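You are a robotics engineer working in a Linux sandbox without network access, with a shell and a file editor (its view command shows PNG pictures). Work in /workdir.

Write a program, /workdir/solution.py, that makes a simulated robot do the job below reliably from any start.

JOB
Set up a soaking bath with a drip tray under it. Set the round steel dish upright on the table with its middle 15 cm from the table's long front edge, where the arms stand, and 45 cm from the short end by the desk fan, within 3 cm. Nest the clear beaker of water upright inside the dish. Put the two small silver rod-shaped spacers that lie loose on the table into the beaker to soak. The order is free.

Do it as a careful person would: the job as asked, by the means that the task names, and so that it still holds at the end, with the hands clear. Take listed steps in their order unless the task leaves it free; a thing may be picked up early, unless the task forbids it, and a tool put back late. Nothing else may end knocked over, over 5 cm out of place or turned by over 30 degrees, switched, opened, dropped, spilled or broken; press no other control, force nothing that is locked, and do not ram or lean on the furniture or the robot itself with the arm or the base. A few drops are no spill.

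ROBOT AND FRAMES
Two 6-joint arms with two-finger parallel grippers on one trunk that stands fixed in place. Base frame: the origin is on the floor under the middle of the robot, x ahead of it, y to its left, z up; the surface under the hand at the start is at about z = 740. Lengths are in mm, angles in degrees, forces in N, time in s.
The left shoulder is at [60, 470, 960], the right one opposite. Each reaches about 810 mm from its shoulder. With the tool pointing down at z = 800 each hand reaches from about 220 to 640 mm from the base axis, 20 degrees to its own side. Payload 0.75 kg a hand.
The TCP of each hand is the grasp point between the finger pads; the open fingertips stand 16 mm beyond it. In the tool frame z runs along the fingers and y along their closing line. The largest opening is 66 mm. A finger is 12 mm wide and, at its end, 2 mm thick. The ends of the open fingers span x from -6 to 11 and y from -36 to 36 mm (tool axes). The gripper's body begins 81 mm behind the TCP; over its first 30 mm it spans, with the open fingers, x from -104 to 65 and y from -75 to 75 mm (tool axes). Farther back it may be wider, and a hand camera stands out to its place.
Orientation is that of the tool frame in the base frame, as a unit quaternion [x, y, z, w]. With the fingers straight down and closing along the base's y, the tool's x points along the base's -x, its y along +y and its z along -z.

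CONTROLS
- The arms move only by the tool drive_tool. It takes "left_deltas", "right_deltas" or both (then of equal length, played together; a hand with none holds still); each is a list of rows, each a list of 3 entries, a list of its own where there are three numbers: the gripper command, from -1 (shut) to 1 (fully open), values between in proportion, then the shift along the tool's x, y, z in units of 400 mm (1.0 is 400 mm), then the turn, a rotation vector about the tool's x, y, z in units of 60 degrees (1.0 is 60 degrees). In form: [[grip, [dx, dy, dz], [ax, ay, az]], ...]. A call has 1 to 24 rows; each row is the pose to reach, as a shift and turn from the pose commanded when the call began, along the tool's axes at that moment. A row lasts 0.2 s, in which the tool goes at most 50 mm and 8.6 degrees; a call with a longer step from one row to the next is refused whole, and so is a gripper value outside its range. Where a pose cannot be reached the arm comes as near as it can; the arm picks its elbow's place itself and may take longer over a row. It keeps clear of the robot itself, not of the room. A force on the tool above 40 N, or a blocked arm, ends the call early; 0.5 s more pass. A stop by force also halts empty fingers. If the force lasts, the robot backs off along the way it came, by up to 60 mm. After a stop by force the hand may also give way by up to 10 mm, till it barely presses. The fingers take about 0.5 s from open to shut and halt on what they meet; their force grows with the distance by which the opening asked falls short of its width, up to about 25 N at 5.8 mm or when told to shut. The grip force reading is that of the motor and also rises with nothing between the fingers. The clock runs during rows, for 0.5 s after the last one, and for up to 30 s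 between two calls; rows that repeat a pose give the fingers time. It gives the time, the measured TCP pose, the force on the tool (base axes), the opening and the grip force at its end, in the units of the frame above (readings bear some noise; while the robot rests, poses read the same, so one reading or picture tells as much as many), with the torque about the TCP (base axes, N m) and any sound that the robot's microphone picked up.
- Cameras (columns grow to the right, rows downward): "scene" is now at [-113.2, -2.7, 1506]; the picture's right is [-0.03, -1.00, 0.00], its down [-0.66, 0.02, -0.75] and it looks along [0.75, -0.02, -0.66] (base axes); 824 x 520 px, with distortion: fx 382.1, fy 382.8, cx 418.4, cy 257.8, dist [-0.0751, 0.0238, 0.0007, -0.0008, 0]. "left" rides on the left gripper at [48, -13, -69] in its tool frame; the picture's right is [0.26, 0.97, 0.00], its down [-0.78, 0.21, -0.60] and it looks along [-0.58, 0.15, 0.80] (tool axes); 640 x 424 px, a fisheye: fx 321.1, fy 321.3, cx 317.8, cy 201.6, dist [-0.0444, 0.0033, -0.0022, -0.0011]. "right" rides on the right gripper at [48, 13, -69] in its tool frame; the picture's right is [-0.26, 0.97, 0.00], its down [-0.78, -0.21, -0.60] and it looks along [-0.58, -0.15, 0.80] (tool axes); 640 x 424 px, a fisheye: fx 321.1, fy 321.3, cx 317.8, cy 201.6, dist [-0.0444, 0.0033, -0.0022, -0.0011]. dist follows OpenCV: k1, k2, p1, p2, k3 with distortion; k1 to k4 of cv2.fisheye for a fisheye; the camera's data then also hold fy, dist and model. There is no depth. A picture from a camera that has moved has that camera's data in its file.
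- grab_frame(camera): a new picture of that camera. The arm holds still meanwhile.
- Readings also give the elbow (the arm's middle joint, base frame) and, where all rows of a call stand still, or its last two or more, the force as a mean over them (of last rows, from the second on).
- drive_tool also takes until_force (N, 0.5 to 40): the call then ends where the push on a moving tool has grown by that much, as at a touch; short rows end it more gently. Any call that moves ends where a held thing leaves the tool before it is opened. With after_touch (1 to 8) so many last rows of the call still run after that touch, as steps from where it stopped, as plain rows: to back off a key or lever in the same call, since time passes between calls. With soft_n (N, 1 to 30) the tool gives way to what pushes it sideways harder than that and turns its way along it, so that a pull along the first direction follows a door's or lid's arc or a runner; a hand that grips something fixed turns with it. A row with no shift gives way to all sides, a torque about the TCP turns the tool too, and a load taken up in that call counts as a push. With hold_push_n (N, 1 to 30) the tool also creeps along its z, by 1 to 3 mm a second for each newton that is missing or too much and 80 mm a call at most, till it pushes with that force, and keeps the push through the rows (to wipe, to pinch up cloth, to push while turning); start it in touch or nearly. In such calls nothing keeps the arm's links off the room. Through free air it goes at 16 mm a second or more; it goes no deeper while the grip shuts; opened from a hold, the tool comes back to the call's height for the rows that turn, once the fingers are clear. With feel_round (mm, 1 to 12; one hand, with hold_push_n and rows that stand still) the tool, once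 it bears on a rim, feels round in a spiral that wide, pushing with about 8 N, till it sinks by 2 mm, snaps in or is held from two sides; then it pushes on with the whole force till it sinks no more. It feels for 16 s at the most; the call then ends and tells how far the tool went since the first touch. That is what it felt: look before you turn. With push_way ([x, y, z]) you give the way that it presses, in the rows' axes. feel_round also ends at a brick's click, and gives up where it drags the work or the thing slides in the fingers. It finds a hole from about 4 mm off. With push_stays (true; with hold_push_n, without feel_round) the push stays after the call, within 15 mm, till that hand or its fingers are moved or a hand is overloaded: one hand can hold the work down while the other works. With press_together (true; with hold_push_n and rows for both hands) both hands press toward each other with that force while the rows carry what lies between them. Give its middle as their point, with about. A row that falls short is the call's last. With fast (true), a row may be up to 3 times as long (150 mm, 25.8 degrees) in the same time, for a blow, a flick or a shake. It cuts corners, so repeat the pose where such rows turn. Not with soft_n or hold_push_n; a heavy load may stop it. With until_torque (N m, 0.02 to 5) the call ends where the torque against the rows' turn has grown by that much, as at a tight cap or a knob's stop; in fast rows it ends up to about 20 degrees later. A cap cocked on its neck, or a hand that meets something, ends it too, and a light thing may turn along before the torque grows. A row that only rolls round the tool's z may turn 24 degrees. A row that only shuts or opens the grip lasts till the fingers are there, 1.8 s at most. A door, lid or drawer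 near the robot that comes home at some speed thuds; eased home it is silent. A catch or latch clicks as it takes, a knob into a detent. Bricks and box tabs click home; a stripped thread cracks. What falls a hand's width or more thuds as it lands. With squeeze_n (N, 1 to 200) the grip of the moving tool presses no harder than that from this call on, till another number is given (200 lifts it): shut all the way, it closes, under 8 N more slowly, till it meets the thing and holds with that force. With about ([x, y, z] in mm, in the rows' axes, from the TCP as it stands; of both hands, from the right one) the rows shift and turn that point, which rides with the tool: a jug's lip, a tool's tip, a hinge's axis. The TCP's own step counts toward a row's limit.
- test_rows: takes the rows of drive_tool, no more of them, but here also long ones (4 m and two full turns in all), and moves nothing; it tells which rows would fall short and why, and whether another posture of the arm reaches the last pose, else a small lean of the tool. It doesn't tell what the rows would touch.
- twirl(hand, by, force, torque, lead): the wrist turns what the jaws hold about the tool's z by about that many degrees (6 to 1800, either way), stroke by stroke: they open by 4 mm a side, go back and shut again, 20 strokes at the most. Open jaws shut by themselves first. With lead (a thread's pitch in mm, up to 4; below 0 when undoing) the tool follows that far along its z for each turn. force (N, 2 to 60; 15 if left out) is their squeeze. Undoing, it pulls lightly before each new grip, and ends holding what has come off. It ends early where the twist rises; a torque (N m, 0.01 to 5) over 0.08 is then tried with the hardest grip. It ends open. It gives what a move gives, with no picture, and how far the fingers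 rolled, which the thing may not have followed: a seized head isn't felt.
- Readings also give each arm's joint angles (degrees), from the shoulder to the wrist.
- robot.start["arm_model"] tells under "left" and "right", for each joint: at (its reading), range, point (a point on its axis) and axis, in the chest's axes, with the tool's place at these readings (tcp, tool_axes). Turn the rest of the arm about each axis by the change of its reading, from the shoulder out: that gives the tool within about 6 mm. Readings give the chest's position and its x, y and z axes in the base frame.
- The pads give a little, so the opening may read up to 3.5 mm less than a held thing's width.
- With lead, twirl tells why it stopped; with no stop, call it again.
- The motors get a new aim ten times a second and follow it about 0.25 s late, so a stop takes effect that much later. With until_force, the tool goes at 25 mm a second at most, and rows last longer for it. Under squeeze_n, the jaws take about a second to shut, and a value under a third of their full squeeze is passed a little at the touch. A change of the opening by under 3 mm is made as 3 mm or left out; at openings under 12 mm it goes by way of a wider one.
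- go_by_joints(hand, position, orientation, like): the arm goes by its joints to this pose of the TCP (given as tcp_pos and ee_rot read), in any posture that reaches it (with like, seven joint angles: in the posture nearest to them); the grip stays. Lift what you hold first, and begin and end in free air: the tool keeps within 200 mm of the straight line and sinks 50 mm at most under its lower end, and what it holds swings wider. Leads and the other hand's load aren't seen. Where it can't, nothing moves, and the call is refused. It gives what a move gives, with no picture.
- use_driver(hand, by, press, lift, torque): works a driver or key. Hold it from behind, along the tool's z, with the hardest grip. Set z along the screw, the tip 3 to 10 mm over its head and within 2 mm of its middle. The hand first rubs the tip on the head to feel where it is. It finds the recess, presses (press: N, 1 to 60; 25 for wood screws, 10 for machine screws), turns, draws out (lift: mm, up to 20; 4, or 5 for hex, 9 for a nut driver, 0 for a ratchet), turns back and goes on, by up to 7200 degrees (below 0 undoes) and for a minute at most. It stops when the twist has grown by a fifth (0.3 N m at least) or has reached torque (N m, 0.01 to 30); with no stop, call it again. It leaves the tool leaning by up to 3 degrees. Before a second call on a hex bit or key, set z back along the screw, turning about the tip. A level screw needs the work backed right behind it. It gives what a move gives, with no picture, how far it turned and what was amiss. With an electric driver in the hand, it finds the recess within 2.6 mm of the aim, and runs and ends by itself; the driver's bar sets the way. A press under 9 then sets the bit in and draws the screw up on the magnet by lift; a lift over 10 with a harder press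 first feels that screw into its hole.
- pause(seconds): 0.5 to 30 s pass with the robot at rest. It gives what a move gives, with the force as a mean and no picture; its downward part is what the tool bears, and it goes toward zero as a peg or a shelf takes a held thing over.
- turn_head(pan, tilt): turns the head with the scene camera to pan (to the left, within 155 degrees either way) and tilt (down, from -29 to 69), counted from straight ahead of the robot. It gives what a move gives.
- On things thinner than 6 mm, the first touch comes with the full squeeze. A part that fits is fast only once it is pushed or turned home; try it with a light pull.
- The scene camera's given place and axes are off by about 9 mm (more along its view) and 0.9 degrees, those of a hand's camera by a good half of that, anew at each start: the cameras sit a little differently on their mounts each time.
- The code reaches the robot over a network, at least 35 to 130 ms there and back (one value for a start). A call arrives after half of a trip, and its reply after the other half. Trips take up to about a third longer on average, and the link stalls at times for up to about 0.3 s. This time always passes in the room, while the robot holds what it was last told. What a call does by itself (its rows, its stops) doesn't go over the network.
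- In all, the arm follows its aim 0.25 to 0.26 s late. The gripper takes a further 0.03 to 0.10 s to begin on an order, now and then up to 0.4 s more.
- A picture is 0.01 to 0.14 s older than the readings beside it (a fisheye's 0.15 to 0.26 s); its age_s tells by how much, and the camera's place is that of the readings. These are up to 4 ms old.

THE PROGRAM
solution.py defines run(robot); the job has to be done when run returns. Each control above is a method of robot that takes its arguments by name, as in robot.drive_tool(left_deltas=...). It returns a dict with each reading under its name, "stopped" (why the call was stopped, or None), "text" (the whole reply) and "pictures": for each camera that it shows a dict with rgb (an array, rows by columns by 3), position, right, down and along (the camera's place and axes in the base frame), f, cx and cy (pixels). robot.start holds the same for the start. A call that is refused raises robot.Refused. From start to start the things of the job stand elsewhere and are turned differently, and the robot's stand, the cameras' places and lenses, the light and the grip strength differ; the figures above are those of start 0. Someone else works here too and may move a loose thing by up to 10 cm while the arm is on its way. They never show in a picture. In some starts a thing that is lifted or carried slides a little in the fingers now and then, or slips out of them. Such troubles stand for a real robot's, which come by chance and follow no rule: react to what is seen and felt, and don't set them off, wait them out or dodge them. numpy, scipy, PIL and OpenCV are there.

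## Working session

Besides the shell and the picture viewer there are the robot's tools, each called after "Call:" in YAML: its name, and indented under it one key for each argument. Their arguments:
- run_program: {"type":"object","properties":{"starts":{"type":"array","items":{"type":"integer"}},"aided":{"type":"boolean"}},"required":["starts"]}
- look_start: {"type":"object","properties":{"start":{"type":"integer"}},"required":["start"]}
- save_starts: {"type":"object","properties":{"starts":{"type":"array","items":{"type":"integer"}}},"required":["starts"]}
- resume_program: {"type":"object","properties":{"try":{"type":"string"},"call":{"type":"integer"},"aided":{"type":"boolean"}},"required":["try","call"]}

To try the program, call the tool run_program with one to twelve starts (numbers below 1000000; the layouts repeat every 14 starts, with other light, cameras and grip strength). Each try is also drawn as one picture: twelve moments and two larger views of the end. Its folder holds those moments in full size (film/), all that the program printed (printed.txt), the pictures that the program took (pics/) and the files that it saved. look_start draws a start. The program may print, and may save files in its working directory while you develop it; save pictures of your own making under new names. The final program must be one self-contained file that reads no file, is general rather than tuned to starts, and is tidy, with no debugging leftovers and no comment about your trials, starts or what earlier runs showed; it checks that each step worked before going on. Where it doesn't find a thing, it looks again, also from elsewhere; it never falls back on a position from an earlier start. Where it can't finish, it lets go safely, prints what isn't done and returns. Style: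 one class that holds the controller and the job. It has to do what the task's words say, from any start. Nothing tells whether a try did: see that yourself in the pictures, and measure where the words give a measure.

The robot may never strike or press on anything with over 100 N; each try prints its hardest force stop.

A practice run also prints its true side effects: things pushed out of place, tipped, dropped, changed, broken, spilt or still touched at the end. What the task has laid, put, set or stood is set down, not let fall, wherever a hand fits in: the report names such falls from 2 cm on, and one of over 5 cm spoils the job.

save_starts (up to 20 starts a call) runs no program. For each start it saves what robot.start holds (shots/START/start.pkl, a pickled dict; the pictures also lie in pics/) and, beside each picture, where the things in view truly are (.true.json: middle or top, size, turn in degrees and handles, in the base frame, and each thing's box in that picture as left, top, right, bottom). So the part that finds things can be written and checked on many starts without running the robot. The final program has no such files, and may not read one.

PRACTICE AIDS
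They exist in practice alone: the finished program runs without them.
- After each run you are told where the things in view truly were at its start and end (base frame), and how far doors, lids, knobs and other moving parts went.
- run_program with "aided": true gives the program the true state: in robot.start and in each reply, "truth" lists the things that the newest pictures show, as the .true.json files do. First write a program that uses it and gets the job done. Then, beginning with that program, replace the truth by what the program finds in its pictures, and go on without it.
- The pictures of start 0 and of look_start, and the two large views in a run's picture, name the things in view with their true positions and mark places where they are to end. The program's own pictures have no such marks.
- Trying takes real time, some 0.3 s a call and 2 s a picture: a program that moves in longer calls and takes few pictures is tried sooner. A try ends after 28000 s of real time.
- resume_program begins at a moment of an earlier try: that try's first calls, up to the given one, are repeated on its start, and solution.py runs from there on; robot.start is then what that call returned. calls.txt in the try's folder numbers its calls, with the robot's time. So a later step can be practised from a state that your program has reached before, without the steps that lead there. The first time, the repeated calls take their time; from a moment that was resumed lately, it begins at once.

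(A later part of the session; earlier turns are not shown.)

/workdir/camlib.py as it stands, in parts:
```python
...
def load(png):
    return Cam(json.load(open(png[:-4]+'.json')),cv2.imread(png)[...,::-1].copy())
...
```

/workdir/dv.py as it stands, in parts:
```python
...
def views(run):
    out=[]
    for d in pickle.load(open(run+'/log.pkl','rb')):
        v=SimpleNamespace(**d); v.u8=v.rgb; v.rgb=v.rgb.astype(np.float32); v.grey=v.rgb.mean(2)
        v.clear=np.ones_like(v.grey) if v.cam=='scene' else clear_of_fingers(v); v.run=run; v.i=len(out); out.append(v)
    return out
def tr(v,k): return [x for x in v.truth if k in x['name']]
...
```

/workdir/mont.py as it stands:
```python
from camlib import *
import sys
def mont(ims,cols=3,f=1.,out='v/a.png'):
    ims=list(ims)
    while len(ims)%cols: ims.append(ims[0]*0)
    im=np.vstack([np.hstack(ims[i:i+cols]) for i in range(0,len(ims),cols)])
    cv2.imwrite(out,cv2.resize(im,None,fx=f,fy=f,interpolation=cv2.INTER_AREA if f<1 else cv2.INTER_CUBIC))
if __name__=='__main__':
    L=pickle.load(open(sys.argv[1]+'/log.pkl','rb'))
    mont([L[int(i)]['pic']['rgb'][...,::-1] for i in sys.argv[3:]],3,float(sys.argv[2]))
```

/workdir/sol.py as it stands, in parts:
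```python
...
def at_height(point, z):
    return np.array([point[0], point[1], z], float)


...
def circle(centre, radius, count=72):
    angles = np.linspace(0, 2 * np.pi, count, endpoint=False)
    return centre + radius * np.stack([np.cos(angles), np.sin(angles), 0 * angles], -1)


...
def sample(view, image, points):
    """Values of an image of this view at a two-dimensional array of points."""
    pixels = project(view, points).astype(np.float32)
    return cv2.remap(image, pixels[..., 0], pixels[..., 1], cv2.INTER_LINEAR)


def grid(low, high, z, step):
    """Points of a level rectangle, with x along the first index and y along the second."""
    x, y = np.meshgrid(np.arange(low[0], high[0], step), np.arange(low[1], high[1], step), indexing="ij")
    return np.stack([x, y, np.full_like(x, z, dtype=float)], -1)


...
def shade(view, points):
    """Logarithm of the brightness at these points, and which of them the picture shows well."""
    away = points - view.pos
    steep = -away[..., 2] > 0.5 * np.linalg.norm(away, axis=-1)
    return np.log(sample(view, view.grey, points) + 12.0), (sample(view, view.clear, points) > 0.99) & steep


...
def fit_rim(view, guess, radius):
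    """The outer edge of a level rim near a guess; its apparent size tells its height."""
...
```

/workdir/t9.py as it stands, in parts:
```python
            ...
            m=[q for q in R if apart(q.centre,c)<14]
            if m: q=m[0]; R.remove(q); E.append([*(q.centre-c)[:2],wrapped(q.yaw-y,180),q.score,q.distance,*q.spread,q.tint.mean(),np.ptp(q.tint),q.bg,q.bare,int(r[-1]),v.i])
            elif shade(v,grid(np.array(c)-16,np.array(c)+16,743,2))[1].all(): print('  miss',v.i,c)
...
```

```bash
cd /workdir && sed -i 's/R.remove(q)/R=[z for z in R if z is not q]/' t9.py && python3 -W ignore t9.py; python3 - <<'E'
from dv import *
v=views('runs/007_start1')[18]; m=fit_rim(v,at_height(tr(v,'beaker')[0]['centre'],835),35.6)
P=np.array([circle(m.centre,q,120) for q in 35.6+np.arange(-3,6,1.)]); print(shade(v,P)[0][:,92:108])
E
```

```text
runs/006_start5 front -0.3 0.2 1.00 end -6.3 -1.6 0.96 spout [None, None, None, -9, None, None]
  FALSE 14 [ 199. -674.] [  0.57 355.     4.46  24.92   0.83   0.05   0.67   0.97]
  FALSE 15 [ 196. -646.] [  0.48 354.55   2.35  16.42   0.86   0.06   0.67   0.99]
  FALSE 15 [ 327. -713.] [  0.61 453.07   7.38  14.16   1.15   0.05   0.92   0.84]
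  FALSE 16 [ 226. -636.] [  0.52 300.96   7.96  14.48   1.17   0.03   0.78   1.  ]
  miss 17 (508.0, -168.0, 743.0)
runs/007_start0 front -0.6 0.9 1.00 end -4.4 -0.3 1.00 spout [-1, -4, 2, 2, -4]
  miss 15 (515.0, -264.0, 743.0)
  miss 22 (515.0, -264.0, 743.0)
  FALSE 22 [ 160. -616.] [  0.71 210.25   3.15  17.79   0.8    0.05   0.78   0.99]
runs/007_start1 front -3.9 0.9 1.00 end -8.8 -1.1 0.75 spout [-1, None, 2, -4, None, None]
  FALSE 14 [ 105. -636.] [  0.79 332.57   3.36  14.9    1.19   0.02   0.64   0.87]
  FALSE 14 [ 265. -793.] [  0.72 393.18   4.78  15.04   0.84   0.04   0.91   0.85]
  FALSE 15 [  77. -370.] [  0.6  354.64   3.97  16.67   0.83   0.01   0.62   0.78]
  FALSE 15 [ 109. -316.] [  0.57 390.63  12.6   16.13   1.23   0.05   0.29   0.99]
  FALSE 15 [ 281. -509.] [  0.6  399.74   7.11  17.1    0.82   0.03   0.9    0.84]
  FALSE 16 [ 130. -686.] [  0.79 314.53   3.33  28.56   0.78   0.05   0.79   0.99]
  FALSE 18 [ 113. -723.] [  0.83 283.36   3.92  17.26   1.17   0.07   0.76   0.87]
  FALSE 18 [ 272. -747.] [  0.52 356.21   9.2   15.65   0.86   0.08   0.93   0.93]
runs/007_start2 front 1.4 1.9 1.00 end -7.8 0.3 1.00 spout [None, -4, 2, 2, -4, -4]
  FALSE 14 [ 152. -704.] [  0.52 338.44   4.05  23.42   0.85   0.05   0.67   1.  ]
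  FALSE 16 [ 199. -690.] [  0.64 324.02   3.09  19.1    0.83   0.05   0.75   0.98]
  FALSE 21 [ 265. -739.] [  0.43 277.05   8.49  17.63   0.84   0.08   0.95   0.93]
runs/007_start3 front 0.9 0.8 1.00 end -3.0 0.3 0.99 spout [-3, -6, 6, -6, None, None]
  miss 18 (476.0, -257.0, 743.0)
  FALSE 18 [ 316. -635.] [  0.4  370.55   7.05  17.65   0.89   0.13   0.62   0.92]
  miss 19 (476.0, -257.0, 743.0)
  FALSE 22 [  87. -759.] [  0.84 312.39   5.76  25.87   1.17   0.01   0.75   0.83]
runs/007_start6 front 2.7 2.7 0.99 end -7.9 0.2 0.99 spout [None, -112, -4, -4, -82]
  FALSE 15 [ 120. -261.] [  0.48 425.93  11.55  18.36   1.19   0.07   0.32   0.99]
runs/007_start7 front -0.4 1.5 1.00 end -3.6 -0.5 0.98 spout [None, 1, -2, 1, 1]
  FALSE 15 [ 140. -262.] [  0.53 431.29   8.32  25.01   1.21   0.05   0.32   1.  ]
  FALSE 15 [ 163. -254.] [  0.52 443.81   8.76  20.2    1.2    0.04   0.32   1.  ]
  FALSE 16 [ 172. -321.] [  0.56 361.42   4.62  15.86   0.82   0.     0.62   0.77]
  FALSE 19 [  15. -646.] [  0.69 213.49   9.46  19.57   1.15   0.08   0.85   0.87]
69 0.25580260028009827
[[ -8.83  -8.8  -11.     0.75 130.85   7.01  19.69   0.66   0.     0.86   0.95]
 [ -6.96  -6.11  -7.     0.84 211.     8.07  21.5    0.67   0.01   0.88   0.98]
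 [ -3.15  -1.27  -1.     1.07 296.81  11.15  23.11   0.7    0.03   0.95   1.  ]
 [  0.29   3.09   4.     1.22 374.81  13.33  26.05   0.74   0.06   1.     1.  ]
 [  3.12   5.59   6.     1.28 388.39  14.92  27.43   0.81   0.07   1.01   1.  ]]
[[  1.45   0.26  -7.     0.89 251.71   9.92  23.11   0.73   0.07   0.92   1.     5.    21.  ]
 [ -1.85   2.96  -8.     0.88 325.85  12.29  23.28   0.74   0.04   0.96   1.     0.    17.  ]
 [ -0.11   2.24 -11.     1.11 340.87  12.32  22.66   0.7    0.04   0.87   1.     1.    17.  ]
 [ -0.11   3.02  -7.     1.06 381.64   9.95  23.62   0.69   0.07   0.95   1.     7.    14.  ]
 [ -0.31   3.89 -11.     1.06 265.78  10.76  26.05   0.69   0.05   1.     1.     7.    19.  ]]
[[5.  5.  5.3 5.5 5.5 5.5 5.5 5.5 5.5 5.5 5.5 5.5 5.5 5.5 5.4 5.3]
 [4.7 4.7 5.  5.4 5.5 5.5 5.5 5.5 5.5 5.5 5.5 5.5 5.5 5.5 5.5 5.3]
 [4.  4.  4.2 4.9 5.4 5.5 5.5 5.5 5.6 5.5 5.4 5.6 5.5 5.2 4.6 4.4]
 [5.2 5.  4.8 4.3 4.3 5.  5.5 5.6 5.6 5.6 5.5 5.4 4.8 4.5 4.7 4.9]
 [5.6 5.5 5.5 5.3 4.8 4.2 5.1 5.5 5.5 5.5 5.3 4.7 4.7 5.3 5.5 5.5]
 [5.6 5.6 5.6 5.6 5.5 5.2 4.4 4.8 5.1 5.1 4.8 5.2 5.4 5.6 5.6 5.6]
 [5.6 5.6 5.6 5.6 5.6 5.6 5.4 5.1 4.8 5.2 5.4 5.6 5.6 5.6 5.6 5.6]
 [5.6 5.6 5.6 5.6 5.6 5.6 5.6 5.6 5.5 5.6 5.6 5.6 5.6 5.6 5.6 5.6]
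 [5.6 5.6 5.6 5.6 5.6 5.6 5.6 5.6 5.6 5.6 5.6 5.6 5.6 5.6 5.6 5.6]]
```

```bash
cd /workdir && cat > t10.py <<'E'
from dv import *
import json,os
def shot(s,c):
    j=json.load(open(f'shots/{s}/pics/000_{c}.json')); rgb=cv2.imread(f'shots/{s}/pics/000_{c}.png')[...,::-1].astype(np.float32)
    v=SimpleNamespace(rgb=rgb,u8=rgb.astype(np.uint8),grey=rgb.mean(2),pos=np.array(j['position']),axes=Rotation.from_matrix(np.array([j[k] for k in('right','down','along')]).T).as_matrix(),matrix=np.array([[j['f'],0,j['cx']],[0,j['fy'],j['cy']],[0,0,1.]]),dist=np.array(j['dist'],float),fisheye=j['model']=='fisheye',clear=np.ones(rgb.shape[:2],np.float32),table_z=740)
    v.truth=json.load(open(f'shots/{s}/pics/000_{c}.true.json'))['things']; return v
if __name__=='__main__':
    L=[]
    for s in sorted(int(x) for x in os.listdir('shots')):
        for c in('left','right'):
            v=shot(s,c); L.append(((v.grey[20:130,200:440]>250).mean(),np.median(v.grey[20:130,200:440]),s,c,v))
    L.sort(key=lambda x:(-x[0],-x[1])); print([(round(a,2),int(b),s,c[0]) for a,b,s,c,_ in L[:14]],[(int(b),s,c[0]) for a,b,s,c,_ in L[-4:]])
    mont([x[-1].u8[...,::-1] for x in L[:6]],3,.8)
E
python3 t10.py | sed 's/np.float64//g'
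```

```text
[((0.91), 254, 6, 'r'), ((0.75), 254, 1, 'l'), ((0.21), 235, 19, 'l'), ((0.21), 241, 0, 'l'), ((0.2), 244, 11, 'r'), ((0.15), 224, 10, 'l'), ((0.13), 236, 12, 'r'), ((0.09), 244, 8, 'r'), ((0.04), 193, 16, 'l'), ((0.02), 192, 4, 'l'), ((0.02), 179, 2, 'l'), ((0.01), 200, 13, 'l'), ((0.01), 219, 8, 'l'), ((0.01), 176, 18, 'l')] [(187, 17, 'l'), (186, 9, 'r'), (183, 15, 'l'), (156, 6, 'l')]
```

View /workdir/v/a.png

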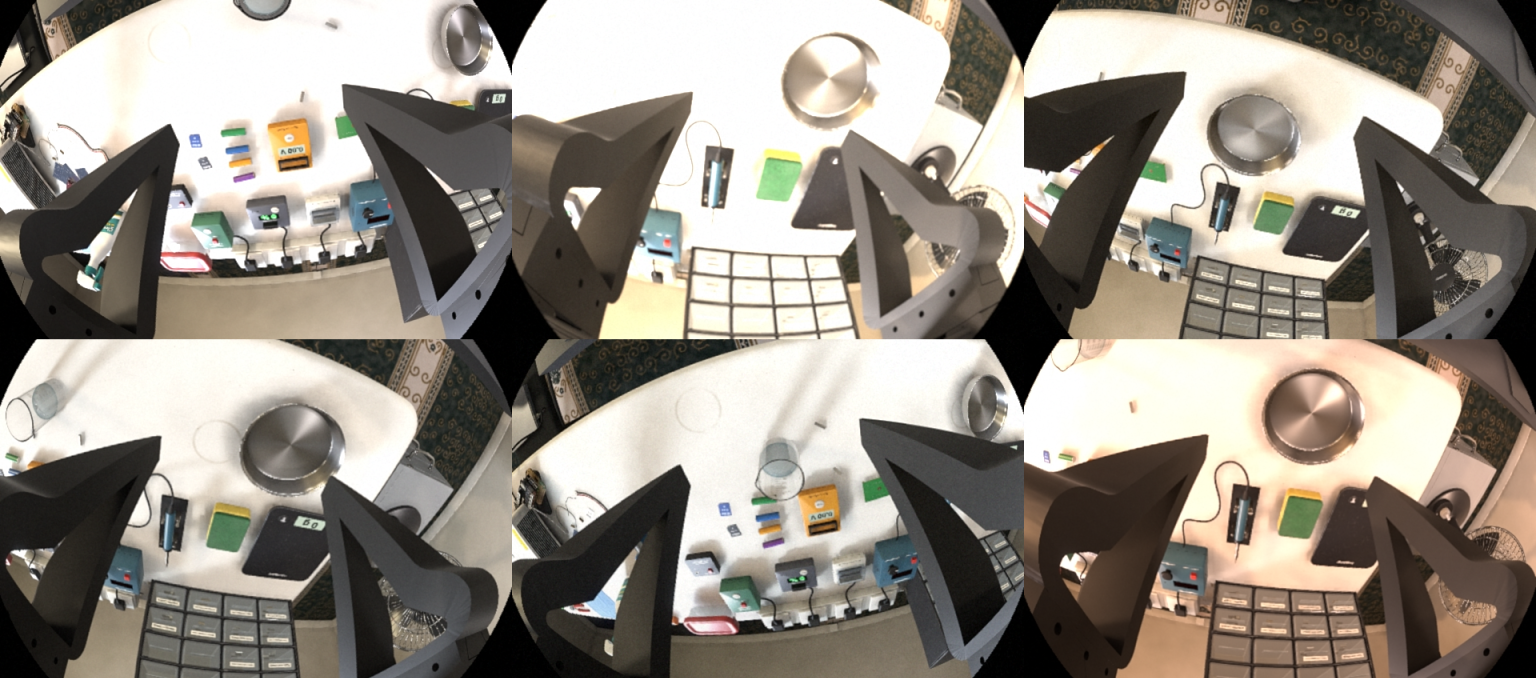

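Call:
save_starts:
  starts: [20,21,22,23,24,25,26,27,28,29,30,31,32,33,34,35,36,37,38,39]

```text
shots/20: start.pkl, pics/000_scene.true.json, pics/000_right.true.json, pics/000_left.true.json
shots/21: start.pkl, pics/000_scene.true.json, pics/000_right.true.json, pics/000_left.true.json
shots/22: start.pkl, pics/000_scene.true.json, pics/000_right.true.json, pics/000_left.true.json
shots/23: start.pkl, pics/000_scene.true.json, pics/000_right.true.json, pics/000_left.true.json
shots/24: start.pkl, pics/000_scene.true.json, pics/000_right.true.json, pics/000_left.true.json
shots/25: start.pkl, pics/000_scene.true.json, pics/000_right.true.json, pics/000_left.true.json
shots/26: start.pkl, pics/000_scene.true.json, pics/000_right.true.json, pics/000_left.true.json
shots/27: start.pkl, pics/000_scene.true.json, pics/000_right.true.json, pics/000_left.true.json
shots/28: start.pkl, pics/000_scene.true.json, pics/000_right.true.json, pics/000_left.true.json
shots/29: start.pkl, pics/000_scene.true.json, pics/000_right.true.json, pics/000_left.true.json
shots/30: start.pkl, pics/000_scene.true.json, pics/000_right.true.json, pics/000_left.true.json
shots/31: start.pkl, pics/000_scene.true.json, pics/000_right.true.json, pics/000_left.true.json
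shots/32: start.pkl, pics/000_scene.true.json, pics/000_right.true.json, pics/000_left.true.json
shots/33: start.pkl, pics/000_scene.true.json, pics/000_right.true.json, pics/000_left.true.json
shots/34: start.pkl, pics/000_scene.true.json, pics/000_right.true.json, pics/000_left.true.json
shots/35: start.pkl, pics/000_scene.true.json, pics/000_right.true.json, pics/000_left.true.json
shots/36: start.pkl, pics/000_scene.true.json, pics/000_right.true.json, pics/000_left.true.json
shots/37: start.pkl, pics/000_scene.true.json, pics/000_right.true.json, pics/000_left.true.json
shots/38: start.pkl, pics/000_scene.true.json, pics/000_right.true.json, pics/000_left.true.json
shots/39: start.pkl, pics/000_scene.true.json, pics/000_right.true.json, pics/000_left.true.json
```

```bash
cd /workdir && python3 t10.py | sed 's/np.float64//g'; python3 - <<'E'
from dv import *
V=views('runs/007_start1'); a=cv2.imread('v/a.png')
ims=[]
for v in V[:4]+V[9:11]:
    P=grid((330,-300),(586,-44),743,1)[::-1,::-1]; ims.append(sample(v,v.u8,P)[...,::-1])
cv2.imwrite('v/a.png',np.vstack([a,np.hstack(ims)]))
E
```

```text
[((0.91), 254, 6, 'r'), ((0.9), 254, 33, 'r'), ((0.75), 254, 1, 'l'), ((0.56), 251, 39, 'l'), ((0.46), 237, 20, 'l'), ((0.4), 248, 20, 'r'), ((0.39), 245, 26, 'l'), ((0.31), 247, 36, 'r'), ((0.21), 235, 19, 'l'), ((0.21), 241, 0, 'l'), ((0.2), 244, 11, 'r'), ((0.19), 246, 28, 'r'), ((0.15), 224, 10, 'l'), ((0.13), 236, 12, 'r')] [(168, 35, 'l'), (163, 37, 'l'), (156, 6, 'l'), (151, 27, 'l')]
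```

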